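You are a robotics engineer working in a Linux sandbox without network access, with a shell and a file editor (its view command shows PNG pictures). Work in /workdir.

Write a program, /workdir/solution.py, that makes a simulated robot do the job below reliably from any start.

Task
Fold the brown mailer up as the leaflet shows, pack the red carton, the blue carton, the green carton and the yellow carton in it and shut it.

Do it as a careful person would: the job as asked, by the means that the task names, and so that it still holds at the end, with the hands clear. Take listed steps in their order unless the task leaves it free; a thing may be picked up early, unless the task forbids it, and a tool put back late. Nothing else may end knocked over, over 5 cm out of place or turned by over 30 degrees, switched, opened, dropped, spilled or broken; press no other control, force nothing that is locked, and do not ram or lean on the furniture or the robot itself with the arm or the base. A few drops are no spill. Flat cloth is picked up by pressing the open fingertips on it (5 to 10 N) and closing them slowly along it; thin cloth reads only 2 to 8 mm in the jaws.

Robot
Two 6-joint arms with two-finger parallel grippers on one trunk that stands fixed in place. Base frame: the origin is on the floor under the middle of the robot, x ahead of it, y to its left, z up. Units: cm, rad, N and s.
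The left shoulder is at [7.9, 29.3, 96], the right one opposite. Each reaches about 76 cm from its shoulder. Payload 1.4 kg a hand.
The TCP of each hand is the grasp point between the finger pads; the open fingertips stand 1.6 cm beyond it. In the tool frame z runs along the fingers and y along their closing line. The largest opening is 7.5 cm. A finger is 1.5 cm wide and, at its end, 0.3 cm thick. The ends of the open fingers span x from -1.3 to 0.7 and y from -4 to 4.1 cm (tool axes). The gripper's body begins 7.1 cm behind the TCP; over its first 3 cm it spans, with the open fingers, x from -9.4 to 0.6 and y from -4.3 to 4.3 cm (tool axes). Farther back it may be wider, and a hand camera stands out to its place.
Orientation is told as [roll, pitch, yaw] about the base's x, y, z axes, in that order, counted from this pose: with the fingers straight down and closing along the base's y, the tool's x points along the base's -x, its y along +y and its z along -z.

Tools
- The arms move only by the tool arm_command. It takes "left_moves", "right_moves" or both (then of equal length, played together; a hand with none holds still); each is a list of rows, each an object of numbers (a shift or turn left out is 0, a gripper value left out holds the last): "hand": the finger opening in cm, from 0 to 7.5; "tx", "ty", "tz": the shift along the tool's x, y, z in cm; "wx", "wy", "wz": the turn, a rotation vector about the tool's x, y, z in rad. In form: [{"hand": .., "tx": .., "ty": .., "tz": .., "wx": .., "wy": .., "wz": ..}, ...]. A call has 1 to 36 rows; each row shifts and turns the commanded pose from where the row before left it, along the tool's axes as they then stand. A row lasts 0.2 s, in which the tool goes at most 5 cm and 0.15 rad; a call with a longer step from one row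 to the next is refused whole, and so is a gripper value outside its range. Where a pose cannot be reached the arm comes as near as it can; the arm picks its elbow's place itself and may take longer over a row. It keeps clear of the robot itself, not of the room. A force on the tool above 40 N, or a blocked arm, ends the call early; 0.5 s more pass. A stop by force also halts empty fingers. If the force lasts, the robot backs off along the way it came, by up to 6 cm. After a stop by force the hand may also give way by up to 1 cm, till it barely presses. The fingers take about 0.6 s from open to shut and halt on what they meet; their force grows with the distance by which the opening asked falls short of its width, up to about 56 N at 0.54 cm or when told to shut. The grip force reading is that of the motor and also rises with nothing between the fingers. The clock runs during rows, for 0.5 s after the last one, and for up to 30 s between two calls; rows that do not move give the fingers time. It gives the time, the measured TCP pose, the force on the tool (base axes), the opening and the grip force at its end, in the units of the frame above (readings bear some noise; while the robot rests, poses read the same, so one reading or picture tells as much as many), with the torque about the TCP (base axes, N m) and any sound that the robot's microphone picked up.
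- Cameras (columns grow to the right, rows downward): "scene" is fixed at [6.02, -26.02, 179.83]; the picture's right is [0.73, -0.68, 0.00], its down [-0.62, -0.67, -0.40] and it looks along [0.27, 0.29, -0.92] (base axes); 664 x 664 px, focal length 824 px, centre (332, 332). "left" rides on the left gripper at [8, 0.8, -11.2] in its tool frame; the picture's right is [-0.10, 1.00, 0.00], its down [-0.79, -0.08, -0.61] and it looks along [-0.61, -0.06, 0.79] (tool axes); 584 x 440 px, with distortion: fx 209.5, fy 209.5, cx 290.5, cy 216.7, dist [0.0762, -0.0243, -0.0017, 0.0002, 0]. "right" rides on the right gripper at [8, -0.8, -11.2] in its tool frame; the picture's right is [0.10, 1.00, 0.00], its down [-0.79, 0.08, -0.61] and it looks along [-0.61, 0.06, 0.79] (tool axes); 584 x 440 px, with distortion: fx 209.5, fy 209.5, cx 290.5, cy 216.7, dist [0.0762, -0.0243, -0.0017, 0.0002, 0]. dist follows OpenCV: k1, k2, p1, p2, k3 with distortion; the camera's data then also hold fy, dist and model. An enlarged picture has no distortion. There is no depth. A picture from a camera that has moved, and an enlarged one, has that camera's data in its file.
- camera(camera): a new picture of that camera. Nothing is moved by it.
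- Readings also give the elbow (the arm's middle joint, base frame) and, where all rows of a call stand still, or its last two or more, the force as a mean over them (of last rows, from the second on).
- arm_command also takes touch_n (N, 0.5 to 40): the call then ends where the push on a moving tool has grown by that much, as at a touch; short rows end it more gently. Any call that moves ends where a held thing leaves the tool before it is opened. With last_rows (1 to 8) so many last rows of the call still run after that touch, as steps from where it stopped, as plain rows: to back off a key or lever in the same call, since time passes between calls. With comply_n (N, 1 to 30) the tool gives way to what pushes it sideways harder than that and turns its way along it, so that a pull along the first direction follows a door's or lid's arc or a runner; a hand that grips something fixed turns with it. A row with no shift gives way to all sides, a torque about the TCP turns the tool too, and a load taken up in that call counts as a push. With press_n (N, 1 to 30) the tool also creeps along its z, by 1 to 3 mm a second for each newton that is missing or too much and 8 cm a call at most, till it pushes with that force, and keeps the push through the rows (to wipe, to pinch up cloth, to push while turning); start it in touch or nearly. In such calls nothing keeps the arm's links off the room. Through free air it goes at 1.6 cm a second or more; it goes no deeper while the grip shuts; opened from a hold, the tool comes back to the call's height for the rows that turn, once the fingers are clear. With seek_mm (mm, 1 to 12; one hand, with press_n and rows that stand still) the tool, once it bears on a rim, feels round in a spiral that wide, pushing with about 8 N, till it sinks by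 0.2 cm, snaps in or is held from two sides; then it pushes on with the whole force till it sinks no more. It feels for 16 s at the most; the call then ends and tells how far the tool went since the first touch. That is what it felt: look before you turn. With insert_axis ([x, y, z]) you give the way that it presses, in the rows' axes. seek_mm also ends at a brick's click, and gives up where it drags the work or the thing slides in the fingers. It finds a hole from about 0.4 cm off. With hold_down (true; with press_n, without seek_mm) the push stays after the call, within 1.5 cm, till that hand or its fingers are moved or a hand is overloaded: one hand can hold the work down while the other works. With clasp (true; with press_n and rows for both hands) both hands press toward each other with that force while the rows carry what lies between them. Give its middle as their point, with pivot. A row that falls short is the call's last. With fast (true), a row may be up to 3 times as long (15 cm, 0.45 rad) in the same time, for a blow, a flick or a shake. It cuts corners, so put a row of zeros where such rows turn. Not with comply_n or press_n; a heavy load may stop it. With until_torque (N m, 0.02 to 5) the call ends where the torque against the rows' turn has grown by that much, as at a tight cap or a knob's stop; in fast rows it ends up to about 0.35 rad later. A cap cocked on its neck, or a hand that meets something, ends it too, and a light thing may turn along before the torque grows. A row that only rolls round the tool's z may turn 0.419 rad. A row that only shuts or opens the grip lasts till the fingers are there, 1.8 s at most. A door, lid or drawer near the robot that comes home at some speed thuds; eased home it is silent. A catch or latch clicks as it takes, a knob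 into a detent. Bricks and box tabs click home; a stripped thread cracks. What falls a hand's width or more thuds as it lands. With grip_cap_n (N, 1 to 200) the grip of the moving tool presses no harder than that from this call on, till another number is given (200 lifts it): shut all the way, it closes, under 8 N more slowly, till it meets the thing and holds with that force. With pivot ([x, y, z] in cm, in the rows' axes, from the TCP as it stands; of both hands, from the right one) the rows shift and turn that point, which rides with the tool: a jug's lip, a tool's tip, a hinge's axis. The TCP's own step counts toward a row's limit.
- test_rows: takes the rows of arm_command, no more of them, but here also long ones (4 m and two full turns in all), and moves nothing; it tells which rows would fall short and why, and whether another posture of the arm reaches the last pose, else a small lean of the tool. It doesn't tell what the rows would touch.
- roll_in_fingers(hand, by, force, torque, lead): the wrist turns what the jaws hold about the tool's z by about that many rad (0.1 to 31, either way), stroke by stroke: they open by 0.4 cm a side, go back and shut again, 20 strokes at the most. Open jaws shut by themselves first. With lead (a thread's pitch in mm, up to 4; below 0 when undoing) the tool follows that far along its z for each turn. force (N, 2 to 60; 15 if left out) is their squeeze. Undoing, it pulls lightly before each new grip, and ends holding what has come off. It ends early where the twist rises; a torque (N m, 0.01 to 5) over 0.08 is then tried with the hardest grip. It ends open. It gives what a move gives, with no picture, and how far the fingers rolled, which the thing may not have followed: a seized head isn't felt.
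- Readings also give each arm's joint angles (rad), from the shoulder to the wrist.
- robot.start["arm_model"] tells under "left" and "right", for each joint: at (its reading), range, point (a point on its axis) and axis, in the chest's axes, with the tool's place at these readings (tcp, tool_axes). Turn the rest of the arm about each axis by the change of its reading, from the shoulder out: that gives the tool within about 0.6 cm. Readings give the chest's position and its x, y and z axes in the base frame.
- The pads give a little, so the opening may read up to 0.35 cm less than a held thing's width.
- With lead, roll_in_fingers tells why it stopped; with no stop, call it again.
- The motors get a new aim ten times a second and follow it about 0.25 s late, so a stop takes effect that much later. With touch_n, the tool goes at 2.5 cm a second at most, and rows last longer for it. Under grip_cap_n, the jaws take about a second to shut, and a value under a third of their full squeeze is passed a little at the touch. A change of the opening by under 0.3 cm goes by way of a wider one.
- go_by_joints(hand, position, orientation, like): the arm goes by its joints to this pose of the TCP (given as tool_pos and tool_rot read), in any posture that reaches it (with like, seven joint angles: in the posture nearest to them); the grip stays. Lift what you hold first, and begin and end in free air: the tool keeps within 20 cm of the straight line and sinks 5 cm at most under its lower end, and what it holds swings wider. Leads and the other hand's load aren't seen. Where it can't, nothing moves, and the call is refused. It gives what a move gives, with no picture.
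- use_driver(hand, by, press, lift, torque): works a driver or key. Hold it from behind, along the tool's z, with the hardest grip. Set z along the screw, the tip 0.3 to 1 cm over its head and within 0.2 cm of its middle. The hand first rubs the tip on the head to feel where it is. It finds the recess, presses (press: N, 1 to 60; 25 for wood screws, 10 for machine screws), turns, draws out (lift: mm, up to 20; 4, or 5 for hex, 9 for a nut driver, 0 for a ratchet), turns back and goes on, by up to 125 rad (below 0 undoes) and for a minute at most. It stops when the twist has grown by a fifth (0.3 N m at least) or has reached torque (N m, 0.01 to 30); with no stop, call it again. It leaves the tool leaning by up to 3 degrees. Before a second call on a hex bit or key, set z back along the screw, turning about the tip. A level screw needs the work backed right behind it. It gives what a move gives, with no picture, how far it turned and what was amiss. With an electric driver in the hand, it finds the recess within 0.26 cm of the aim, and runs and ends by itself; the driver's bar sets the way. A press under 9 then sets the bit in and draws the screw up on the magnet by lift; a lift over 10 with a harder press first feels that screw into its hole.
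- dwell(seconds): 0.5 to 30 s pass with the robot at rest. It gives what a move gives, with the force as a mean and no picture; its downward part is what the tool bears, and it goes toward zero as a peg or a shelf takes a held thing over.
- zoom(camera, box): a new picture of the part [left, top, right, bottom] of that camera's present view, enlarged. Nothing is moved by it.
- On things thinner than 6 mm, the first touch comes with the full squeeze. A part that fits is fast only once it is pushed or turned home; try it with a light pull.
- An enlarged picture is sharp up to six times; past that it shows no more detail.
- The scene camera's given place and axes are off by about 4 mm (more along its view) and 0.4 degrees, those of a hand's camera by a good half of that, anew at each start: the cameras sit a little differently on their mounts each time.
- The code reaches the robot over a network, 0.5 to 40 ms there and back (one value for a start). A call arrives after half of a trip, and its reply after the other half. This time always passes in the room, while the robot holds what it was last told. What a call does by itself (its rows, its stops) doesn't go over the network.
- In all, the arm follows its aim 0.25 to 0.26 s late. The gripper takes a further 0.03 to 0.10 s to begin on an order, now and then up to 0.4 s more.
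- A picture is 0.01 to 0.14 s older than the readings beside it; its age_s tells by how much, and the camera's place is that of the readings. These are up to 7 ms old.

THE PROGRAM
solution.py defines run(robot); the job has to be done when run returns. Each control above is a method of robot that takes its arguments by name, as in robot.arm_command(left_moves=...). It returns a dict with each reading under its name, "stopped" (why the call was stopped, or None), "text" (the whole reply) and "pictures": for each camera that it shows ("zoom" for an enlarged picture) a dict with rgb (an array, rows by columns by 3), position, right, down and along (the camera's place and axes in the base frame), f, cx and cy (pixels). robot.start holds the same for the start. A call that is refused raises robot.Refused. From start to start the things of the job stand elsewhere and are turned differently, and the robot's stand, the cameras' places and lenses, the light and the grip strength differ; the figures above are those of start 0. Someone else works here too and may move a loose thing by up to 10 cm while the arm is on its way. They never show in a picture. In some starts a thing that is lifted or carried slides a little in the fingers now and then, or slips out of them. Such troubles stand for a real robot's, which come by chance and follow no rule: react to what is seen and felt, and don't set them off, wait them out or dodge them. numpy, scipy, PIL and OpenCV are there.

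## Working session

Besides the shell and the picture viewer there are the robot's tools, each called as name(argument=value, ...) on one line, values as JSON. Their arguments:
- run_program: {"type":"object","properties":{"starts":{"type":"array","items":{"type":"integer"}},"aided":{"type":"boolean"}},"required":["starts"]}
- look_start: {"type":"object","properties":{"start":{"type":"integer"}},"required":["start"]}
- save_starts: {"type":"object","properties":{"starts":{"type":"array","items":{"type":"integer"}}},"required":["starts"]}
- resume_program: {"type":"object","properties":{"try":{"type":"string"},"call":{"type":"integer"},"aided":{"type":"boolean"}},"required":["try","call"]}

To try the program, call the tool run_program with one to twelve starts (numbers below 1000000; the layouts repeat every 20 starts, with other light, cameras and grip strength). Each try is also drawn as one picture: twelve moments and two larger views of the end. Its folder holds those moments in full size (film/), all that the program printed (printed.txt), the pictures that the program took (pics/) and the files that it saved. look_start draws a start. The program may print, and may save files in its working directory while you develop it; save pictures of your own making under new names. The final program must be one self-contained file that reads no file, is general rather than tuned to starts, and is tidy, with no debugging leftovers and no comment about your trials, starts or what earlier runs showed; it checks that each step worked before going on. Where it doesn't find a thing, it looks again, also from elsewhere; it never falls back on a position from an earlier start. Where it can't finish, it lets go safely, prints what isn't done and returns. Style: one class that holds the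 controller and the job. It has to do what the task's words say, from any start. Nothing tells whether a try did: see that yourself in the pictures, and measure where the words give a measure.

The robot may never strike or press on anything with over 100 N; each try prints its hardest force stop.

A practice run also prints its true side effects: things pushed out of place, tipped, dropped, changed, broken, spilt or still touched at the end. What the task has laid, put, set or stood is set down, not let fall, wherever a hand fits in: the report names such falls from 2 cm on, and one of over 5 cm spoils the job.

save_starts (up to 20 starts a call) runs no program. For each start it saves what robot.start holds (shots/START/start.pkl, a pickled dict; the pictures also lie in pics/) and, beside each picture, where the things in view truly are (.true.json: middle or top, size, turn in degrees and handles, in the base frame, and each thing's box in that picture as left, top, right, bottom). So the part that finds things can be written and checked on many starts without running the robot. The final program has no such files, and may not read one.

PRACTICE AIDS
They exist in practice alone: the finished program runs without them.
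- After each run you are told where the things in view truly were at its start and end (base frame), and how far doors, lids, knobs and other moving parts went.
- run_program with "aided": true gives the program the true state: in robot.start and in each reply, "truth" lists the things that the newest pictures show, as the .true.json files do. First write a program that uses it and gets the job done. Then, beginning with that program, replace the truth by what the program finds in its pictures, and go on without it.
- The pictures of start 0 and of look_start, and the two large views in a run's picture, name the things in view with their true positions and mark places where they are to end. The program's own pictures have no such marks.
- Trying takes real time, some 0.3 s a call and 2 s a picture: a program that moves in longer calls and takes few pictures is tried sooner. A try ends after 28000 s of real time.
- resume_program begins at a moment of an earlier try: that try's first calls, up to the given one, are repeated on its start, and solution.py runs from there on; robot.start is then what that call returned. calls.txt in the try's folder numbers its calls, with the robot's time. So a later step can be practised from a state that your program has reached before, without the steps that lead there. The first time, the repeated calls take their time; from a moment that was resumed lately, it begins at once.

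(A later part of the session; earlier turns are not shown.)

```bash
cd /workdir && wc -l src/*.py && cat src/a_head.py
```

```text
  189 src/a_head.py
  119 src/a_model.py
  261 src/a_see.py
  242 src/b_ctrl.py
   11 src/build.py
  158 src/c_see.py
  287 src/d_fold.py
  153 src/e_pack.py
   78 src/f_lid.py
  119 src/g_job.py
  135 src/z_dev.py
 1752 total
"""Folds a flat mailer into a box, packs four cartons in it and shuts it.

Lengths are in cm, forces in N, and angles in degrees (joint angles in rad).

The box frame has its origin on the table under the middle of the mailer's base:
u points to the lid, v to the left, z up.  Every move is written for the left
hand in that frame and is mirrored in v for the right hand.  A hand's pose is
that of the point between its fingertips.
"""
import re
from collections import namedtuple
from functools import cache
from itertools import product
from types import SimpleNamespace

import cv2
import numpy as np
from scipy.ndimage import map_coordinates
from scipy.optimize import least_squares
from scipy.spatial.distance import cdist
from scipy.spatial.transform import Rotation

LEFT, RIGHT = SIDES = (1, -1)
SCENE = 0
NAME = {LEFT: 'left', RIGHT: 'right', SCENE: 'scene'}
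U, V, Z = np.eye(3)
TABLE = 74.0

# The robot.
DOWN = np.diag([-1.0, 1.0, -1.0])               # tool axes with the fingers straight down
TIP = 1.6                                       # fingertips beyond the TCP
JOINTS = [0, 1, 3, 4, 5, 6]                     # the joints that move
STIFFNESS = np.array([250, 380, 250, 12, 10, 10.0])         # of the servos, N m / rad
FRICTION = np.array([0.4, 1.0, 0.8, 0.09, 0.08, 0.08])      # of the joints, N m
FLEX = np.radians([0.04, 0.04, 0.04, 0.5, 0.5, 0.5])        # unread bending, rad / N m

# Where a hand looks at the blank from to calibrate itself: distance, yaw, lean ahead and inward.
POSTURES = [(34, 0, 0, 30), (27, 30, 15, 45), (24, 0, -12, 25), (24, 0, 0, 0), (30, 40, 20, 5), (25, 0, 25, -12),
            (32, -45, 5, 0), (24, -90, 0, -8), (26, -90, 35, 10), (30, -130, 15, 20), (24, -90, -10, 20),
            (30, -90, 0, 60), (26, -80, 20, 42), (26, -40, 0, 35), (33, 0, 10, 45)]

# The mailer.
CARD = 0.3                                      # thickness
HALF_U, HALF_V = 5.15, 8.83                     # half the base
WALL, LID, EAR = 5.5, 9.9, 4.72                 # lengths from hinge to far end
EAR_V, WING_V = 8.5, 7.72                       # hinges of the ears and of the lid's wings
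BACK_HINGE = np.array([HALF_U, 0, CARD / 2])
FLAP_U = -2.4                                   # where the side flaps are handled
END = {'back': 1, 'front': -1}

# The cartons.
HUES = {'red': (0, 14, 0.5), 'blue': (218, 22, 0.4),        # hue, its spread, least saturation
        'green': (140, 35, 0.35), 'yellow': (49, 9, 0.58)}
COLOURS = list(HUES)
CARTON = np.array([6.2, 3.2, 2.0])

# A waypoint of a hand: tip, axes, opening and the force it is to exert.  None keeps the last.
Way = namedtuple('Way', 'p R grip force', defaults=(None,) * 4)


def vec(*values):
    return np.array(values, float)


def unit(vector):
    return vector / (np.linalg.norm(vector, axis=-1, keepdims=True) + 1e-12)


def dot(first, second):
    return (first * second).sum(-1)


def cos(angle):
    return np.cos(np.radians(angle))


def sin(angle):
    return np.sin(np.radians(angle))


def rotation(vector):
    """The matrix of a rotation vector in rad."""
    return cv2.Rodrigues(np.array(vector, float))[0]


def rotation_vector(matrix):
    return Rotation.from_matrix(matrix).as_rotvec()


def turn(x=0.0, y=0.0, z=0.0):
    """The matrix of a rotation vector in degrees."""
    return rotation(np.radians([x, y, z]))


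def frame(pose):
    """Origin and axes of something that lies on the table at (x, y, yaw)."""
    return vec(pose[0], pose[1], TABLE), turn(z=pose[2])


def stance(yaw=0.0, ahead=0.0, inward=0.0):
    """Tool axes: turned by yaw, then the fingers leant to point ahead and inward."""
    return turn(y=-ahead) @ turn(x=-inward) @ turn(z=yaw) @ DOWN


def arc(centre, start, toward, radius, angle):
    """The point at `angle` on a circle that begins along `start` and bends `toward`."""
    return centre + radius * (cos(angle) * start + sin(angle) * toward)


def swung(way, pivot, matrix):
    """A waypoint turned about a pivot."""
    return way._replace(p=pivot + matrix @ (way.p - pivot), R=matrix @ way.R)


def pads(first, second, pointing, force=None):
    """The waypoint that puts one fingertip on each of two points."""
    y = unit(second - first)
    z = unit(pointing - y * (pointing @ y))
    return Way((first + second) / 2, np.column_stack([np.cross(y, z), y, z]),
               min(np.linalg.norm(second - first), 7.5), force)


def on_flap(wall, end, force):
    """The waypoint that pushes a side flap's end, with the outer wall and the end at these angles from the table."""
    normal, over = arc(0, Z, -V, 1, end), 0.62 * (end > 180)
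    p = arc(arc(vec(FLAP_U, HALF_V - over, CARD / 2), V, Z, WALL, wall), V, Z, 4.2 - over, end) - 0.35 * normal
    return Way(p, stance(0, min(0.6 * wall, 30), np.interp(wall, [45, 85], [45, 28])), 0, force * normal)


def forward(arm, q):
    """Tip, tool axes, joint points and joint axes of an arm's nominal model."""
    R, shift, points, axes = np.eye(3), np.zeros(3), [], []
    for point, axis, angle in zip(arm.points, arm.axes, q - arm.home_q):
        step = rotation(axis * angle)
        points.append(R @ point + shift)
        axes.append(R @ axis)
        shift, R = shift + R @ (point - step @ point), R @ step
    return R @ arm.home_p + shift, R @ arm.home_R, np.array(points), np.array(axes)


def inverse(arm, p, R, q, margin=1.0):
    """Joint angles that put the tip at p and the axes as near R as the limits allow.

    Also gives by how many degrees the axes are missed.
    """
    low = arm.limits[:, 0] + margin * vec(0.05, 0.05, 0.75, 0.1, 0.1, 0.1)
    high = arm.limits[:, 1] - margin * vec(0.05, 0.05, 0.05, 0.1, 0.1, 0.1)
    q = np.clip(q, low, high)
    for _ in range(60):
        tip, tool, points, axes = forward(arm, q)
        error = np.r_[p - tip, 2 * rotation_vector(R @ tool.T)]
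        jacobian = np.r_[np.cross(axes, tip - points).T, 2 * axes.T]
        for _ in range(3):
            step = np.linalg.solve(jacobian.T @ jacobian + 0.02 * np.eye(6), jacobian.T @ error)
            stuck = ((q <= low) & (step < 0)) | ((q >= high) & (step > 0))
            if not stuck.any():
                break
            jacobian[:, stuck] = 0
        size = np.abs(step).max()
        q = np.clip(q + step * 0.3 / max(size, 0.3), low, high)
        if size < 5e-4:
            break
    return q, np.degrees(np.linalg.norm(error) / 2)


def joint_error(arm, q, fit):
    """True minus read joint angles: offsets, and bending under the arm's own weight."""
    tip, R, points, axes = forward(arm, q)
    masses = vec(0, 1.47, 0.98, 0.47, 0.4, 0.7)
    centres = np.array([points[0], points[1:3].mean(0), points[2:4].mean(0), points[4], points[5],
                        tip + R @ vec(-4.4, 0, -10.6)])
    levers = np.array([masses[j:] @ (centres[j:] - points[j]) for j in range(6)])
    torque = (np.cross(levers, -0.0981 * Z) * axes).sum(1)
    return np.radians(fit[:6]) + (FLEX + np.radians(fit[6:12])) * torque


def stand_error(fit):
    """Rotation and shift from an arm's nominal base frame to the true one."""
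    R, middle = turn(*fit[15:18]), vec(35, 0, TABLE)
    return R, middle - R @ middle + fit[12:15]


def true_pose(arm, q, fit):
    """Where tip and tool axes really are when the joints read q."""
    p, R = forward(arm, q + joint_error(arm, q, fit))[:2]
    tilt, shift = stand_error(fit)
    return tilt @ p + shift, tilt @ R
```

```bash
cd /workdir && cat src/a_model.py src/a_see.py
```

```text
def between(first, second, part):
    """The waypoint a part of the way from one to another."""
    return Way(first.p + part * (second.p - first.p),
               rotation(part * rotation_vector(second.R @ first.R.T)) @ first.R, second.grip)


def corners(middle, half):
    return middle + np.array(list(product((-1, 1), repeat=3))) * half


def hand_parts(grip):
    """The corners of the convex parts of a hand, in its tool axes from the tip."""
    sections = [(0, -0.55, 0.2), (-2.7, -3.15, 0.75), (-4.8, -5.3, 1.5), (-6.6, -9.4, 2.2), (-7.8, -9.4, 2.4)]
    parts = [np.array([(x, side * (grip / 2 + y), z) for z, back, thick in pair for x in (0.6, back) for y in (0, thick)])
             for side in SIDES for pair in zip(sections, sections[1:])]
    return parts + [corners(vec(-4.4, 0, -8.6), vec(5, 4.3, 0.8)), corners(vec(-4.4, 0, -16), vec(3.2, 3.2, 7)),
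                    corners(vec(8.7, 0, -13.8), vec(1.4, 2, 1.4)), corners(vec(3, 0, -13.8), vec(5, 1, 0.8))]


@cache
def hand_points(grip):
    """Points all over a hand, in its tool axes from the tip."""
    return np.vstack([(part + part[:, None]).reshape(-1, 3) / 2 for part in hand_parts(grip)])


# A box that stands on the table: its (x, y, yaw) and its length, width and height.
Block = namedtuple('Block', 'pose size')
BEAM = Block(vec(0, 0, 0), vec(37.5, 200, 14))   # the robot's own, with the distance that it keeps from it


def block_points(block):
    origin, axes = frame(block.pose)
    return origin + np.array(list(product((-0.5, 0, 0.5), (-0.5, 0, 0.5), (0, 1)))) * block.size @ axes.T


def gap(points, block):
    """How far the nearest of some points is outside a block."""
    origin, axes = frame(block.pose)
    return (np.abs((points - origin) @ axes) - block.size * vec(0.5, 0.5, 1)).max(1).min()


def off_beam(way):
    """A waypoint in the base frame, leant back as far as it takes to keep the hand off the robot's beam."""
    for back in range(0, 50, 2):
        R = turn(y=back) @ way.R
        if gap(way.p + hand_points(0) @ R.T, BEAM) > 0:
            break
    return way._replace(R=R)


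# A panel of the flat blank: what it hangs on, a point and the axis of that hinge, and its outline.
Panel = namedtuple('Panel', 'parent pivot axis outline')


def make_panels():
    def flat(*points):
        return np.array([(u, v, 0.0) for u, v in points])

    def doubled(mirror, *points):
        return np.r_[flat(*points), flat(*points)[::-1] * (1 - 2 * mirror)]
    panels = {
        'base': Panel(None, HALF_U * U, V, doubled(V, (-HALF_U, HALF_V), (HALF_U, HALF_V))),
        'front': Panel('base', -HALF_U * U, V, doubled(V, (-HALF_U, 8.53), (-10.62, 8.53), (-10.62, 1.08),
                                                       (-10.08, 0.93), (-9.6, 0.4))),
        'back': Panel('base', HALF_U * U, -V, doubled(V, (HALF_U, 8.53), (10.65, 8.53))),
        'lid': Panel('back', 10.65 * U, -V, doubled(V, (10.65, 7.75), (20.55, 7.75))),
        'tuck': Panel('lid', 20.55 * U, -V, doubled(V, (20.55, 7.25), (23.15, 7.25), (24, 7.08), (24.72, 6.6),
                                                    (25.2, 5.88), (25.37, 5.03)))}
    ear = flat((10.43, 8.53), (10.27, 10.75), (8.83, 13.22), (5.8, 13.22), (5.42, 12.85), (5.42, 8.53))
    wing = flat((10.87, 7.75), (11, 8.4), (11.35, 9.2), (11.85, 9.9), (12.8, 10.8), (13.85, 11.55), (15, 12.3),
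                (18.25, 12.3), (19.85, 7.75))
    for s in SIDES:
        for name, parent, v, outline in (
                ('front ear', 'front', EAR_V, ear * (1 - 2 * U)), ('back ear', 'back', EAR_V, ear),
                ('outer', 'base', HALF_V, doubled(U, (HALF_U, HALF_V), (5.28, 9.4), (5.28, 14.38))),
                ('top', ('outer', s), 14.33, doubled(U, (4.87, 14.38), (4.84, 15))),
                ('inner', ('top', s), 15, doubled(U, (4.84, 15), (4.56, 20.31), (1, 20.31), (0.8, 20.6))),
                ('wing', 'lid', WING_V, wing)):
            panels[name, s] = Panel(parent, s * v * V, s * U, outline * vec(1, s, 1))
    return panels


PANELS = make_panels()
HINGES = list(PANELS)                           # that of the base is its tipping about the back crease

# Points along the outlines of the flat panels, with the ways along and out of the outline.
Edges = namedtuple('Edges', 'panel point along out')


def index_panels():
    """The panels' edges, a map of the flat blank in mm, and which hinges carry each panel."""
    edges, chart, carries = [], np.full((600, 600), -1, 'i2'), np.eye(len(PANELS))
    for k, panel in enumerate(PANELS.values()):
        outline = panel.outline
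        sense = np.sign(np.cross(outline, np.roll(outline, -1, 0))[:, 2].sum())
        for start, side in zip(outline, np.roll(outline, -1, 0) - outline):
            count = int(np.linalg.norm(side) / 0.6)
            edges += [(k, start + side * (n + 0.5) / count, unit(side), sense * np.cross(unit(side), Z))
                      for n in range(count)]
        cv2.fillPoly(chart, [np.round((outline[:, :2] + 30) * 10).astype('i4')], k)
        if panel.parent:
            carries[k] += carries[HINGES.index(panel.parent)]
    return Edges(*map(np.array, zip(*edges))), chart, carries


EDGES, PANEL_MAP, CARRIES = index_panels()


def shape_of(state):
    """Origin and axes of every panel, from the mailer's x, y, yaw and its hinges' angles."""
    origin, axes = frame(state)
    frames = {None: (origin + CARD / 2 * Z, axes)}
    for (name, panel), angle in zip(PANELS.items(), state[3:]):
        origin, axes = frames[panel.parent]
        bent = axes @ turn(*panel.axis * angle)
        frames[name] = origin + (axes - bent) @ panel.pivot, bent
    return tuple(np.array([frames[name][part] for name in PANELS]) for part in (0, 1))


# A camera: place, axes (right, down, along), focal length, centre, distortion and picture size.
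Camera = namedtuple('Camera', 'p R f centre dist size')

# A picture with its camera: colours, how brown and how light it is, and the depth of what blocks the view.
View = namedtuple('View', 'camera hsv brown light blocked')


def camera_of(picture):
    axes = np.column_stack([picture['right'], picture['down'], picture['along']])
    return Camera(np.array(picture['position'], float), Rotation.from_matrix(axes).as_matrix(),
                  vec(picture['f'], picture.get('fy', picture['f'])), vec(picture['cx'], picture['cy']) - 0.5,
                  picture.get('dist'), np.array(picture['rgb'].shape[1::-1]))


def mounted(lens, p, R, fit):
    """The camera of a hand that is at a pose."""
    return lens._replace(p=p + R @ (lens.p + fit[18:21]), R=R @ turn(*fit[21:]) @ lens.R)


def fit_arm(arm, sightings):
    """An arm's calibration, from pairs of joint readings and the place that its camera had."""
    stiffness = np.repeat([0.03, 0.2, 0.1, 0.3], 6)

    def misfit(fit):
        errors = [stiffness * fit]
        for q, seen in sightings:
            p, R = true_pose(arm, q, fit)
            camera = mounted(arm.lens, p, R, fit)
            swing = seen.R @ camera.R.T
            errors += [seen.p + swing @ (p - camera.p) - p, 17 * cv2.Rodrigues(swing)[0][:, 0]]
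        return np.concatenate(errors)
    now = misfit(arm.fit)
    slopes = np.column_stack([(misfit(arm.fit + step) - now) / 0.05 for step in 0.05 * np.eye(24)])
    return arm.fit - np.linalg.lstsq(slopes, now, rcond=None)[0]


def depth(camera, points):
    return (points - camera.p) @ camera.R[:, 2]


def project(camera, points):
    local = (points - camera.p) @ camera.R
    flat = local[..., :2] / np.maximum(local[..., 2:], 0.5)
    if camera.dist is not None:
        k1, k2, p1, p2, k3 = camera.dist
        r2 = np.minimum((flat ** 2).sum(-1, keepdims=True), 3.3)
        flat = flat * (1 + r2 * (k1 + r2 * (k2 + r2 * k3)) + 2 * (flat @ vec(p2, p1))[..., None]) + r2 * vec(p2, p1)
    return flat * camera.f + camera.centre


def grey_of(picture):
    """The colour that grey has for a camera, from a picture that is mostly grey."""
    rgb = cv2.blur(picture['rgb'].astype('f4'), (5, 5)).reshape(-1, 3)
    rgb = rgb[rgb[:, 1] >= np.percentile(rgb[:, 1], 40)] + 1
    return np.median(rgb / rgb[:, 1:2], axis=0)


def view_of(picture, grey, camera, solids):
    """Prepares a picture.  `solids` are the corners of convex things that may block the view."""
    rgb = cv2.GaussianBlur(picture['rgb'].astype('f4') / grey, (0, 0), 0.7)
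    blocked = np.full(rgb.shape[:2], 1e3, 'f4')
    for points in sorted(solids, key=lambda points: -depth(camera, points).min()):
        nearest = depth(camera, points).min()
        if nearest > 2:
            hull = cv2.convexHull(project(camera, points).astype('i4'))
            cv2.fillConvexPoly(blocked, hull, nearest)
            cv2.polylines(blocked, [hull], True, nearest, int(min(1 + camera.f[0] / nearest, 30)))
    brown = (rgb[..., 0] - rgb[..., 2]) / (rgb[..., 0] + rgb[..., 2] + 12)
    return View(camera, cv2.cvtColor(rgb, cv2.COLOR_RGB2HSV), np.clip(brown / 0.25, 0, 1.3),
                np.log(rgb.sum(2) + 30), blocked)


def sample(view, image, points):
    """An image's values where some points appear; nan outside the picture."""
    pixels = project(view.camera, points)
    return map_coordinates(image, [pixels[..., 1], pixels[..., 0]], order=1, cval=np.nan)


def in_sight(view, points):
    return sample(view, view.blocked, points) > depth(view.camera, points) + 1


def first_hit(eye, points, shape):
    """The first panel on the ray to each point, and how far beyond the point it lies."""
    origins, axes = shape
    starts, rays = np.einsum('ki,kij->kj', eye - origins, axes)[:, None], unit(points - eye) @ axes
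    reach = -starts[..., 2] / (rays[..., 2] + 1e-9)
    cells = np.clip((starts[..., :2] + reach[..., None] * rays[..., :2] + 30) * 10 + 0.5, 0, 599).astype(int)
    reach[(PANEL_MAP[cells[..., 1], cells[..., 0]] != np.arange(len(axes))[:, None]) | (reach < 0)] = np.inf
    return reach.argmin(0), reach.min(0) - np.linalg.norm(points - eye, axis=1)


def contours(view, shape):
    """Points on the visible edges of the mailer.

    With each come its outward normal across the line of sight, its panel, and whether it is on the silhouette.
    """
    origins, axes = shape
    panel, eye = EDGES.panel, view.camera.p
    points, along, out = (np.einsum('nij,nj->ni', axes[panel], part) for part in EDGES[1:])
    points += origins[panel]
    face, rays = axes[panel, :, 2], unit(points - eye)
    across = np.cross(rays, along)
    normals = unit(across) * np.sign(dot(across, out))[:, None]
    near_face = -face * np.sign(dot(face, rays))[:, None]
    points += CARD / 2 * near_face * np.where(dot(near_face, normals) > 0, 1, 0.5)[:, None]
    behind, drop = first_hit(eye, points + 0.4 * normals, shape)
    distinct = (drop * np.abs(dot(face, rays)) > 1) | (np.abs(dot(axes[behind, :, 2], face)) < 0.7)
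    seen = (distinct & (drop > -0.7) & (first_hit(eye, points, shape)[1] > -0.6)
            & (np.linalg.norm(across, axis=1) > 0.3) & in_sight(view, points))
    return points[seen], normals[seen], panel[seen], np.isinf(drop[seen])


def find_edges(view, points, normals, silhouette, radius):
    """How far along its normal the edge in the picture lies from each point, and how clear it is (0 to 1)."""
    step = np.maximum(radius / 7, 0.6 * depth(view.camera, points) / view.camera.f[0])
    probes = points[:, None] + (normals * step[:, None])[:, None] * np.arange(-11, 12)[:, None]
    brown, light = (np.diff(sample(view, image, probes)) for image in (view.brown, view.light))
    slopes = np.nan_to_num(np.where(silhouette[:, None], -brown, 1.5 * np.abs(light)))
    strength = np.lib.stride_tricks.sliding_window_view(slopes, 6, 1) @ vec(0.3, 0.7, 1, 1, 0.7, 0.3)
    before, middle, after = strength[:, :-2], strength[:, 1:-1], strength[:, 2:]
    peaks = np.clip(middle, 0, 0.7) * (middle > np.maximum(before, after))
    best = np.arange(len(points)), (peaks * np.exp(-(np.arange(-7, 8) / 8) ** 2)).argmax(1)
    fine = np.clip((after - before)[best] / (4 * middle - 2 * before - 2 * after + 1e-9)[best], -0.5, 0.5)
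    return (best[1] - 7 + fine) * step, np.clip((peaks[best] - 0.15) / 0.3, 0, 1)


def fit_edges(views, state, slack, camera_slack, radii):
    """Moves the mailer's model and the cameras so that its edges lie on those in the pictures.

    `state` is x, y, yaw and the hinges' angles; `slack` is how far each may be off, and
    `camera_slack` that of each camera, in cm and degrees.  Gives the new state and views,
    and for each view the number of silhouette points that match and the number in sight.
    """
    slack = np.r_[slack, np.repeat(camera_slack, 3)]
    moved, views, count = np.zeros(len(slack)), list(views), len(state)
    for radius in radii:
        shape = origins, axes = shape_of(state)
        pivots = origins + np.einsum('kij,kj->ki', axes, [panel.pivot for panel in PANELS.values()])
        hinges = np.einsum('kij,kj->ki', axes, [panel.axis for panel in PANELS.values()])
        rows, offsets, weights, matches = [], [], [], []
        for k, view in enumerate(views):
            points, normals, panel, silhouette = contours(view, shape)
            offset, clear = find_edges(view, points, normals, silhouette, radius)
            row = np.zeros((len(points), len(slack)))
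            row[:, :2] = normals[:, :2]
            row[:, 2] = np.radians(np.cross(points - frame(state)[0], normals)[:, 2])
            row[:, 3:count] = CARRIES[panel] * np.radians(
                np.cross(points, normals) @ hinges.T - normals @ np.cross(hinges, pivots).T)
            row[:, count + 6 * k:][:, :6] = -np.c_[normals, np.radians(np.cross(points - view.camera.p, normals))]
            rows.append(row * slack)
            offsets.append(offset)
            weights.append(clear * np.where(silhouette, 1, 0.3 * (radius < 0.8)))
            matches.append((((clear > 0) & (np.abs(offset) < 0.15))[silhouette].sum(), silhouette.sum()))
        rows, offsets, weights = map(np.concatenate, (rows, offsets, weights))
        change = np.zeros(len(slack))
        for scale in (radius / 2, radius / 4, radius / 5, radius / 5):
            weighted = rows.T * weights / (scale ** 2 + (offsets - rows @ change) ** 2) / 6
            change = np.linalg.solve(weighted @ rows + np.eye(len(slack)), weighted @ offsets - moved)
        moved += change
        change *= slack
        state = state + change[:count]
        views = [view._replace(camera=view.camera._replace(p=view.camera.p + shift, R=turn(*swing) @ view.camera.R))
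                 for view, (shift, swing) in zip(views, change[count:].reshape(-1, 2, 3))]
    return state, views, np.array(matches)


def search_pose(views, state, reach, swing):
    """The state, shifted and turned as far as need be, whose silhouette fits the pictures best."""
    shifts = np.array(list(product(np.arange(-reach, reach + 0.1, 1.2), repeat=2))) @ np.eye(2, 3)
    found = []
    for yaw in np.arange(-swing, swing + 1, 5):
        turned, score = np.r_[state[:2], state[2] + yaw, state[3:]], 0
        for view in views:
            points, normals, _, silhouette = contours(view._replace(blocked=view.blocked + 1e3), shape_of(turned))
            points, normals = points[silhouette][::2] + shifts[:, None], normals[silhouette][::2]
            inside, outside = (sample(view, view.brown, points + side * normals).clip(0.3, 0.7) for side in (-0.9, 0.9))
            score = score + np.nansum((inside - outside) * in_sight(view, points), axis=1)
        turned[:3] += shifts[np.argmax(score)]
        found.append((np.max(score), turned))
    return max(found, key=lambda pair: pair[0])[1]


def agreement(views, state, radius=0.5):
    """How well the edges of the mailer in a state agree with the pictures.  Edges that coincide count once."""
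    shape, total = shape_of(state), 0
    for view in views:
        points, normals, _, silhouette = contours(view, shape)
        offset, clear = find_edges(view, points, normals, silhouette, radius)
        found = project(view.camera, points + offset[:, None] * normals) / view.camera.f
        crowd = np.clip(1 - cdist(found, found) * depth(view.camera, points) / 0.6, 0, 1).sum(0)
        total += (clear * np.exp(-2 * (offset / radius) ** 2) - 0.35) @ (np.where(silhouette, 1, 0.7) / crowd)
    return total


def search_hinges(views, state, hinges, choices, radius=0.5):
    """The state, with some hinges at whichever choice of angles agrees best with the pictures."""
    def merit(other):
        return agreement(views, other, radius) - min(np.abs(other - state).max() / 5, 3)
    states = np.tile(state, (len(choices), 1))
    states[:, [3 + HINGES.index(hinge) for hinge in hinges]] = np.reshape(choices, (len(choices), -1))
    return max([state, *states], key=merit)


def fit_mailer(views, state, slack, hinges):
    """Fits the mailer's model to the pictures, of which the first is the scene camera's.

    The named hinges may be at any angle.  Gives the agreement, the part of the silhouette that matches, and the state.
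    """
    def best_fit(*settings):
        fits = [fit_edges(views, state, slack * free, camera_slack, radii) for free, radii in settings]
        return max(fits, key=lambda fit: agreement(fit[1], fit[0]))
    camera_slack, rigid = [0.05, 0.02] + [0.08, 0.2] * (len(views) - 1), np.arange(len(state)) < 3
    state, views, _ = best_fit((rigid, (2, 1.4, 1, 0.7, 0.5)), (1, (2, 1.4, 1, 0.7, 0.5)), (1, (0.7, 0.5, 0.5)))
    if len(hinges) == 3:                        # those of a side wall, whose end curls as one
        choices = [(outer, 0.37 * curl, 0.63 * curl) for outer in range(0, 91, 6) for curl in range(0, 200, 15)]
        state = search_hinges(views, state, hinges, choices, 0.8)
    for hinge in hinges:
        state = search_hinges(views, state, [hinge], range(-48, 140, 4))
    for hinge, play in zip(HINGES[1:], slack[4:]):
        if play > 1 or hinge in hinges:
            state = search_hinges(views, state, [hinge], state[3 + HINGES.index(hinge)] + play * np.arange(-5, 6))
    state, views, matches = best_fit((rigid, (0.35, 0.35)), (1, (0.35, 0.35)), (1, (0.7, 0.5, 0.35)))
    return agreement(views, state), matches[:, 0].sum() / (matches[:, 1].sum() + 10), state


def patch_of(view, colour, paler=1.0):
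    """The pixels that have a carton's colour, and the spots on the table that they look at."""
    hue, saturation, value = view.hsv.transpose(2, 0, 1)
    middle, spread, least = HUES[colour]
    mask = (np.abs((hue - middle + 180) % 360 - 180) < spread) & (saturation > least / paler) & (value * saturation > 14)
    pixels, camera = np.argwhere(cv2.medianBlur(mask.astype('u1'), 3))[:, ::-1], view.camera
    rays = np.c_[(pixels - camera.centre) / camera.f, np.ones(len(pixels))] @ camera.R.T
    return pixels, (camera.p + rays * (TABLE + 1.5 - camera.p[2]) / np.minimum(rays[:, 2:], -1e-3))[:, :2]


def fit_carton(view, colour, area):
    """The block on the table that best explains a patch of a carton's colour, after its misfit in cm."""
    def misfit(pose, size, extent):
        return (project(camera, block_points(Block(pose, size))) @ ways).max(0) - extent - 0.07
    camera, fits, spots = view.camera, [(np.inf, None)], patch_of(view, colour)[1]
    spots = spots[((spots > area[0]) & (spots < area[1])).all(1)]
    if len(spots) < 25:
        return fits[0]
    spots = spots[::len(spots) // 300 + 1]
    centre = spots[(np.linalg.norm(spots - spots[:, None], axis=2) < 4).sum(1).argmax()]
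    ways = np.array([(cos(a), sin(a)) for a in range(0, 360, 10)]).T * depth(camera, vec(*centre, TABLE)) / camera.f[0]
    for paler in (1, 1.7):                      # glare bleaches the glossy print
        pixels, spots = patch_of(view, colour, paler)
        for _ in range(3):
            near = np.linalg.norm(spots - centre, axis=1) < 6.5
            centre = spots[near].mean(0)
        extent = (pixels[near] @ ways).max(0)
        for order, doubt in (((0, 1, 2), 1), ((0, 2, 1), 2.5), ((1, 2, 0), 3.5)):
            known = CARTON[list(order)], extent
            start = min((vec(*centre, yaw) for yaw in range(0, 180, 15)), key=lambda pose: misfit(pose, *known).std())
            fit = least_squares(misfit, start, args=known, loss='soft_l1', f_scale=0.08, x_scale=(1, 1, 20))
            fits.append((np.abs(fit.fun).mean() * doubt, Block(fit.x, known[0])))
    return min(fits, key=lambda pair: pair[0])
```

```bash
cd /workdir && cat src/b_ctrl.py src/c_see.py
```

```text
class MailerJob:
    """The controller of the two arms and the job they do.

    A step that meets trouble raises InterruptedError and is tried again; one that
    cannot be done raises RuntimeError, which ends the job.
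    """

    def __init__(self, robot):
        self.robot = robot
        self.reading = robot.start
        self.arm = {s: self.make_arm(s) for s in SIDES}
        for s in SIDES:
            self.accept_pose(s)
        self.scene = self.given_scene = camera_of(robot.start['pictures']['scene'])
        self.grey = {eye: grey_of(robot.start['pictures'][NAME[eye]]) for eye in NAME}
        self.box = np.zeros(3)                  # x, y and yaw of the mailer
        self.work = np.zeros(3)                 # where it is folded and packed
        self.fold = dict.fromkeys(HINGES, 0.0)  # its hinges' angles
        self.latched = set()                    # sides whose tab has clicked home
        self.cartons = {}                       # colour: where that carton was last seen
        self.table = None                       # corners of the area known to be table
        self.clicks = 0

    # ------------------------------------------------------------------ controller

    def make_arm(self, s):
        """An arm's model and state.  `fit` holds its calibration."""
        model = self.reading['arm_model'][NAME[s]]
        chest = np.array(self.reading['chest position'])
        tool = Rotation.from_matrix(np.transpose(model['tool_axes'])).as_matrix()
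        lens = camera_of(self.reading['pictures'][NAME[s]])
        p, R = self.read_pose(s)
        return SimpleNamespace(
            home_q=np.array(model['at'])[JOINTS], limits=np.array(model['range'])[JOINTS],
            points=np.array(model['point'])[JOINTS] + chest, axes=unit(np.array(model['axis'])[JOINTS]),
            home_p=chest + model['tcp'] + TIP * tool[:, 2], home_R=tool, fit=np.zeros(24),
            lens=lens._replace(p=R.T @ (lens.p - p), R=R.T @ lens.R),
            aim=Way(grip=min(self.width(s), 7.5), force=np.zeros(3)), holds=None, way_out=[], trail=[], adrift=False)

    def read_pose(self, s):
        R = Rotation.from_euler('xyz', self.reading[NAME[s] + '_tool_rot']).as_matrix() @ DOWN
        return self.reading[NAME[s] + '_tool_pos'] + TIP * R[:, 2], R

    def read_joints(self, s):
        guess = np.array(self.reading[NAME[s] + '_joint angles'])[JOINTS]
        return inverse(self.arm[s], *self.read_pose(s), guess, margin=-1)[0]

    def width(self, s):
        return self.reading[NAME[s] + '_gripper_width']

    def load(self, s, q, force):
        """The joint torques with which a fingertip exerts a force."""
        tip, _, points, axes = forward(self.arm[s], q)
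        return np.cross(axes, tip - points) @ force / 100

    def hand_pose(self, s):
        """Where a hand really is, in the base frame."""
        arm, q = self.arm[s], self.read_joints(s)
        return true_pose(arm, q - FLEX * self.load(s, q, arm.aim.force), arm.fit)

    def accept_pose(self, s):
        """Takes the pose that a hand has as the one it was sent to."""
        arm = self.arm[s]
        arm.aim = Way(*self.hand_pose(s), arm.aim.grip, np.zeros(3))
        arm.q, arm.sent, arm.lead = self.read_joints(s), Way(*self.read_pose(s)), np.zeros(6)

    def to_base(self, s, way):
        """A waypoint in a hand's mirrored box frame, given in the base frame."""
        origin, axes = frame(self.box)
        mirror = vec(1, s, 1)
        p, R, force = (None if part is None else axes * mirror @ part for part in (way.p, way.R, way.force))
        return Way(None if p is None else origin + p, None if R is None else R * mirror, way.grip, force)

    def to_box(self, s, p, R=DOWN):
        """A pose in the base frame, given as a waypoint in a hand's mirrored box frame."""
        origin, axes = frame(self.box)
        mirror = vec(1, s, 1)
        return Way((p - origin) @ axes * mirror, (axes * mirror).T @ R * mirror)

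    def tip(self, s):
        return self.to_box(s, *self.hand_pose(s)).p

    def aim(self, s):
        return self.to_box(s, *self.arm[s].aim[:2])

    def solve(self, s, p, R, q):
        """True joint angles for a pose in the base frame, and the degrees by which it is missed."""
        tilt, shift = stand_error(self.arm[s].fit)
        return inverse(self.arm[s], tilt.T @ (p - shift), tilt.T @ R, q)

    def strain(self, s, way):
        """By how many degrees a hand's axes must give way for it to reach a waypoint."""
        return self.solve(s, *self.to_base(s, way)[:2], vec(0.3, 0.5, 1.6, 0.8, 1.57, 0))[1]

    def plan(self, s, ways, step):
        """Commanded tip, axes and opening, row by row, that take a hand through waypoints."""
        arm, commands = self.arm[s], []
        for way in ways:
            old = arm.aim
            new = arm.aim = off_beam(Way(*(a if b is None else b for a, b in zip(old, self.to_base(s, way)))))
            swing = rotation_vector(new.R @ old.R.T)
            count = int(np.ceil(max(1, np.linalg.norm(new.p - old.p) / step,
                                    np.linalg.norm(swing) / (0.125 * min(1, step)),
                                    np.linalg.norm(new.force - old.force) / 4)))
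            notches = int(abs(new.grip - old.grip) / 0.32)      # the jaws make no smaller steps
            if not notches:
                arm.aim = new._replace(grip=old.grip)
            for part in np.arange(1, count + 1) / count:
                grip = old.grip + (new.grip - old.grip) * np.ceil(part * notches) / max(notches, 1)
                arm.trail.append(between(old, new._replace(grip=grip), part))
                q = self.solve(s, *arm.trail[-1][:2], arm.q)[0]
                arm.lead = np.clip(arm.lead + 3 * (q - arm.q), -FRICTION / STIFFNESS, FRICTION / STIFFNESS)
                arm.q = q
                push = self.load(s, q, old.force + part * (new.force - old.force)) * (1 / STIFFNESS + FLEX)
                order = q - joint_error(arm, q, arm.fit) + arm.lead + push
                order = np.clip(order, arm.limits[:, 0] + 0.02, arm.limits[:, 1] - 0.02)
                commands.append(Way(*forward(arm, order)[:2], round(float(np.clip(grip, 0, 7.5)), 2)))
        return commands

    def rows(self, s, commands):
        """The rows of arm_command for a list of commands, each with its place in that list."""
        arm, rows = self.arm[s], []
        for index, (p, R, grip, _) in enumerate(commands):
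            old_p, old_R, old_grip, _ = arm.sent
            shift = p - TIP * R[:, 2] - (old_p - TIP * old_R[:, 2])
            swing = rotation_vector(old_R.T @ R)
            count = int(np.ceil(max(1, np.linalg.norm(shift) / 4.95, np.linalg.norm(swing) / 0.148)))
            for k in range(count):
                values = np.r_[shift @ old_R @ rotation(swing * k / count), swing] / count
                row = dict(zip(('tx', 'ty', 'tz', 'wx', 'wy', 'wz'), values.tolist()))
                rows.append((index, row if grip == old_grip else dict(row, hand=grip)))
            arm.sent = Way(p, R, grip)
        return rows

    def move(self, ways, step=4.0, wait=0.0, carrying=False, **options):
        """Takes each hand in `ways` through its waypoints at `step` cm a row, then waits."""
        trodden = {s: len(self.arm[s].trail) for s in ways}
        commands = {s: self.plan(s, ways[s], step) for s in ways}
        count = max(map(len, commands.values())) + round(wait / 0.2)
        commands = {s: (found + found[-1:] * count)[:count] for s, found in commands.items()}
        done = 0
        for _ in range(9):
            rows = {s: self.rows(s, found[done:]) for s, found in commands.items()}
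            trouble, row = self.play({s: [row for _, row in found] for s, found in rows.items()}, options)
            if not trouble:
                if all(np.linalg.norm(self.tip(s) - self.aim(s).p) < 3.3 for s in ways):
                    return
                trouble, done = 'something is in the way of the hand', count
                break
            done += min(found[min(row, len(found) - 1)][0] for found in rows.values())
            if 'out of reach' in trouble and done + 1 < count:
                done += 1
            elif 'left the tool' not in trouble or carrying:
                break
            for s in ways:
                self.arm[s].sent = Way(*self.read_pose(s))
        for s in ways:
            del self.arm[s].trail[trodden[s] + done:]
        if done < count:
            for s in SIDES:
                self.accept_pose(s)
        raise InterruptedError(trouble)

    def play(self, rows, options):
        """Sends rows to the robot.  Gives why it stopped, if it did, and in which row."""
        count = max(map(len, rows.values()))
        for first in range(0, count, 36):
            last = min(first + 36, count)
            moves = {NAME[s] + '_moves': (found + [{'tx': 0.0}] * count)[first:last] for s, found in rows.items()}
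            self.reading = self.robot.arm_command(**moves, **options)
            text = self.reading['text']
            self.clicks += text.count('click')
            short = re.search(r'out of reach.*', text)
            trouble = self.reading['stopped'] or (short and short.group())
            if trouble:
                for arm in self.arm.values():
                    arm.adrift = True
                row = re.search(r'row (\d+)', trouble)
                return trouble, (first + int(row.group(1)) if row else last) - 1
        return None, count

    def go(self, s, *ways, **options):
        self.move({s: ways}, **options)

    def settle(self, s, way, **options):
        """Goes to a waypoint in free air; gives the force that makes up for what it is missed by."""
        trim = np.zeros(3)
        for _ in range(3):
            self.go(s, way._replace(force=trim), **options)
            miss = (way.p - self.tip(s)) * vec(1, 1, 0)
            if np.linalg.norm(miss) < 0.12:
                break
            trim = np.clip(trim + 1.8 * miss, -1.5, 1.5)
        return trim

    def approach(self, s, *ways):
        """Goes through free air to the work, and notes the way to come back by."""
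        self.arm[s].way_out = [Way(way.p, way.R) for way in reversed(ways)]
        self.go(s, *ways)

    def withdraw(self, s):
        """Lets go of whatever a hand holds or presses, and takes it back to where it watches from."""
        arm = self.arm[s]
        if arm.aim.force.any():
            self.go(s, Way(force=0 * Z))
        if arm.holds in ('front', 'lid', 'ear'):
            self.go(s, Way(grip=4.0), wait=0.4)
        ways, arm.holds, arm.way_out = arm.way_out, None, []
        watch = Way(vec(0, 24, 14), stance(inward=30), 7.5)
        if ways:
            self.go(s, ways[0], step=1.5)
        if ways or np.linalg.norm(self.aim(s).p - watch.p) > 3:
            self.go(s, *ways[1:], watch)
        arm.trail = []
        if arm.adrift:
            self.anchor(s)

    def anchor(self, s):
        """Commands a free hand's pose absolutely.  Rows are relative, and a stop leaves their origin in doubt."""
        p, R, _, _ = self.arm[s].sent
        self.reading = self.robot.go_by_joints(
            hand=NAME[s], position=(p - TIP * R[:, 2]).tolist(), like=self.reading[NAME[s] + '_joint angles'],
            orientation=Rotation.from_matrix(R @ DOWN).as_euler('xyz').tolist())
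        self.arm[s].adrift = False

    def escape(self, s):
        """After trouble: takes a hand back the way it came, with a carton if it has one, or else straight up."""
        arm = self.arm[s]
        lost = arm.holds in COLOURS and self.width(s) < 1.5
        for attempt in range(4):
            if attempt or lost:
                p, R, _, _ = self.aim(s)
                clear = p - 2 * R[:, 2] + max(3, 9 - p[2]) * Z
                arm.way_out = [Way(clear), Way(vec(clear[0], max(clear[1], 20), clear[2]))]
            elif arm.trail and arm.holds in (None, *COLOURS):
                arm.way_out = [self.to_box(s, p, R)._replace(grip=grip) for p, R, grip, _ in arm.trail[::-1]]
            try:
                return self.withdraw(s)
            except InterruptedError as trouble:
                print(f'freeing the {NAME[s]} hand: {trouble}')
        raise RuntimeError(f'the {NAME[s]} hand is stuck')


    # ------------------------------------------------------------------ seeing

    def solids(self):
        """The corners of the robot's convex parts."""
        parts = [corners(vec(5, y, 82.9), vec(11.8, 6, 3)) for y in range(-36, 37, 12)]
        for s in SIDES:
            p, R = self.hand_pose(s)
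            parts += [p + part @ R.T for part in hand_parts(self.width(s))]
            _, shoulder, elbow, wrist, hand, _ = forward(self.arm[s], self.read_joints(s))[2]
            parts += [np.r_[corners(a, 3.6), corners(b, 3.6)]
                      for a, b in ((shoulder, elbow), (elbow + 5 * Z, wrist), (wrist, hand))]
        return parts

    def camera(self, eye):
        """A camera as it really stands, and its axes as the robot gives them."""
        if eye == SCENE:
            return self.scene, self.given_scene.R
        arm = self.arm[eye]
        return mounted(arm.lens, *self.hand_pose(eye), arm.fit), self.read_pose(eye)[1] @ arm.lens.R

    def view(self, eye, points=None):
        """Takes a picture: the whole one, or an enlarged one of the part that holds some points."""
        camera, given = self.camera(eye)
        if points is None:
            picture = self.robot.camera(camera=NAME[eye])['pictures'][NAME[eye]]
        else:
            pixels = project(camera, points)
            low = np.clip(pixels.min(0), 0, camera.size - 80)
            box = np.r_[low, np.clip(pixels.max(0), low + 80, camera.size)].astype(int).tolist()
            picture = self.robot.zoom(camera=NAME[eye], box=box)['pictures']['zoom']
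        taken = camera_of(picture)
        return view_of(picture, self.grey[eye], taken._replace(p=camera.p, R=camera.R @ given.T @ taken.R), self.solids())

    def state(self):
        return np.r_[self.box, list(self.fold.values())]

    def eyes(self):
        """The scene camera and those of the hands that are not at work."""
        return [SCENE] + [s for s in SIDES if not self.arm[s].way_out]

    def mailer_views(self, margin):
        origins, axes = shape_of(self.state())
        points = origins[EDGES.panel] + np.einsum('nij,nj->ni', axes[EDGES.panel], EDGES.point)
        return [self.view(eye, np.vstack([corners(point, vec(margin, margin, 1)) for point in points[::8]]))
                for eye in self.eyes()]

    def slack(self):
        """How far the mailer's x, y, yaw and hinges are likely to have moved since the last look."""
        def play(hinge):
            if hinge[1] in self.latched and hinge[0] != 'wing':
                return 0.3
            return 3 if abs(self.fold[hinge]) > 3 or hinge == 'lid' else 0.7
        return np.r_[1.5, 1.5, 5, list(map(play, HINGES))]

    def look(self, *hinges):
        """Finds how the mailer lies and is folded.  The named hinges may be far from where they are thought to be."""
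        views = self.mailer_views(3)
        score, matched, state = fit_mailer(views, self.state(), self.slack(), hinges)
        self.box, self.fold, self.sure = state[:3], dict(zip(HINGES, state[3:])), matched

    def park(self, s, x=26, y=44, z=23):
        """Takes a hand out to its side of the robot."""
        self.go(s, self.to_box(s, vec(x, s * y, TABLE + z))._replace(grip=7.5))

    def find_blank(self, camera_slack=(0, 0)):
        """Finds the flat blank; with some slack, also corrects the scene camera's place by it."""
        flat = np.zeros(len(HINGES))
        for spot in ((26, 44, 23), (16, 52, 30), (36, 40, 30), (30, 30, 34)):
            for s in SIDES:
                self.park(s, *spot)
            view = self.view(SCENE, corners(vec(41, 0, TABLE), vec(32, 40, 0)))
            state = search_pose([view], np.r_[34, 0, 0, flat], 24, 50)
            state, (view,), ((matched, seen),) = fit_edges(
                [view], state, np.r_[30, 30, 90, flat], camera_slack, (2, 1.4, 1, 0.6, 0.4, 0.4))
            if matched > max(0.8 * seen, 70):
                self.box, self.scene = state[:3], view.camera
                return self.note_table()
        raise RuntimeError('the mailer was not found')

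    def note_table(self):
        """Notes the area in which the blank and the cartons lie."""
        origin, axes = frame(self.box)
        points = np.vstack([origin + EDGES.point @ axes.T, *map(block_points, self.cartons.values())])[:, :2]
        self.table = np.array([points.min(0), points.max(0)])

    def viewpoint(self, s, target, distance, *angles):
        """The waypoint from which a hand's camera looks past the fingers at a point."""
        mirror = vec(1, s, 1)
        R = mirror[:, None] * stance(*angles) * mirror
        return self.to_box(s, target - R @ (distance * vec(-0.25, 0, 0.97) + self.arm[s].lens.p), R)._replace(grip=7.5)

    def calibrate(self, s):
        """Learns where a hand really is from pictures of the flat blank, taken in many postures."""
        arm, sightings = self.arm[s], []
        target = self.to_base(s, Way(vec(5, 1, 0))).p
        for distance, *angles in POSTURES:
            way = self.viewpoint(s, target, distance, *angles)
            way = next((raised for raised in (way._replace(p=way.p + up * Z) for up in range(0, 13, 2))
                        if raised.p[2] > 8 and self.room(s, raised, None) > 3.5), None)
            if way is None or self.strain(s, way) > 25:
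                continue
            self.go(s, way, wait=0.4)
            _, (view,), ((matched, seen),) = fit_edges(
                [self.view(s)], self.state(), 0 * self.state(), (2, 6), (4, 3, 2, 1.4, 1, 0.6, 0.4, 0.4))
            if matched > max(0.85 * seen, 70):
                sightings.append((self.read_joints(s), view.camera))
                arm.fit = fit_arm(arm, sightings)
        self.go(s, Way(self.aim(s).p + 6 * Z))
        return len(sightings) >= 9

    def survey(self):
        """Finds the blank, calibrates both hands on it, and finds the cartons."""
        self.find_blank((0.5, 0.5))
        for s in SIDES:
            for _ in range(3):
                before, enough = self.box, self.calibrate(s)
                self.find_blank()
                if enough and np.abs(self.box - before).max() < 0.4:
                    break
                self.arm[s].fit[:] = 0
            else:
                raise RuntimeError(f'the {NAME[s]} hand could not be calibrated')
        self.free_hands()
        self.find_cartons()
        self.note_table()

    def carton_area(self):
        return self.table + vec(-1, 1)[:, None] * vec(10, 20)

    def find_cartons(self, colours=COLOURS):
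        """Finds cartons with the scene camera; the hands look from several places for those that are hidden."""
        area = self.carton_area()
        best = {colour: self.see_carton(SCENE, colour, self.cartons.get(colour)) for colour in colours}
        for spot, eye in [(None, SCENE), *product((None, vec(0, 3, 0), vec(10, 16, 0), vec(-2, 16, 0)), SIDES)]:
            missing = [colour for colour in colours if best[colour][0] > (0.12 if spot is None else 0.25)]
            if not missing:
                break
            if spot is not None:
                self.approach(eye, self.viewpoint(eye, self.to_base(eye, Way(spot)).p, 40, -60, 15, 15))
            wide = self.view(eye, corners(vec(*area.mean(0), TABLE), vec(*np.ptp(area, axis=0) / 2, 0)))
            for colour in missing:
                found = self.see_carton(eye, colour, fit_carton(wide, colour, area)[1])
                best[colour] = min(best[colour], found, key=lambda pair: pair[0])
            if spot is not None:
                self.withdraw(eye)
        for colour, (misfit, carton) in best.items():
            if misfit > 0.7:
                raise RuntimeError(f'the {colour} carton was not found')
            self.cartons[colour] = carton

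    def see_carton(self, eye, colour, guess):
        """Takes a close look at where a carton should be.  Gives the misfit and the block that is seen."""
        if guess is None:
            return np.inf, None
        view = self.view(eye, corners(frame(guess.pose)[0] + Z, vec(6, 6, 2)))
        return fit_carton(view, colour, self.carton_area())
```

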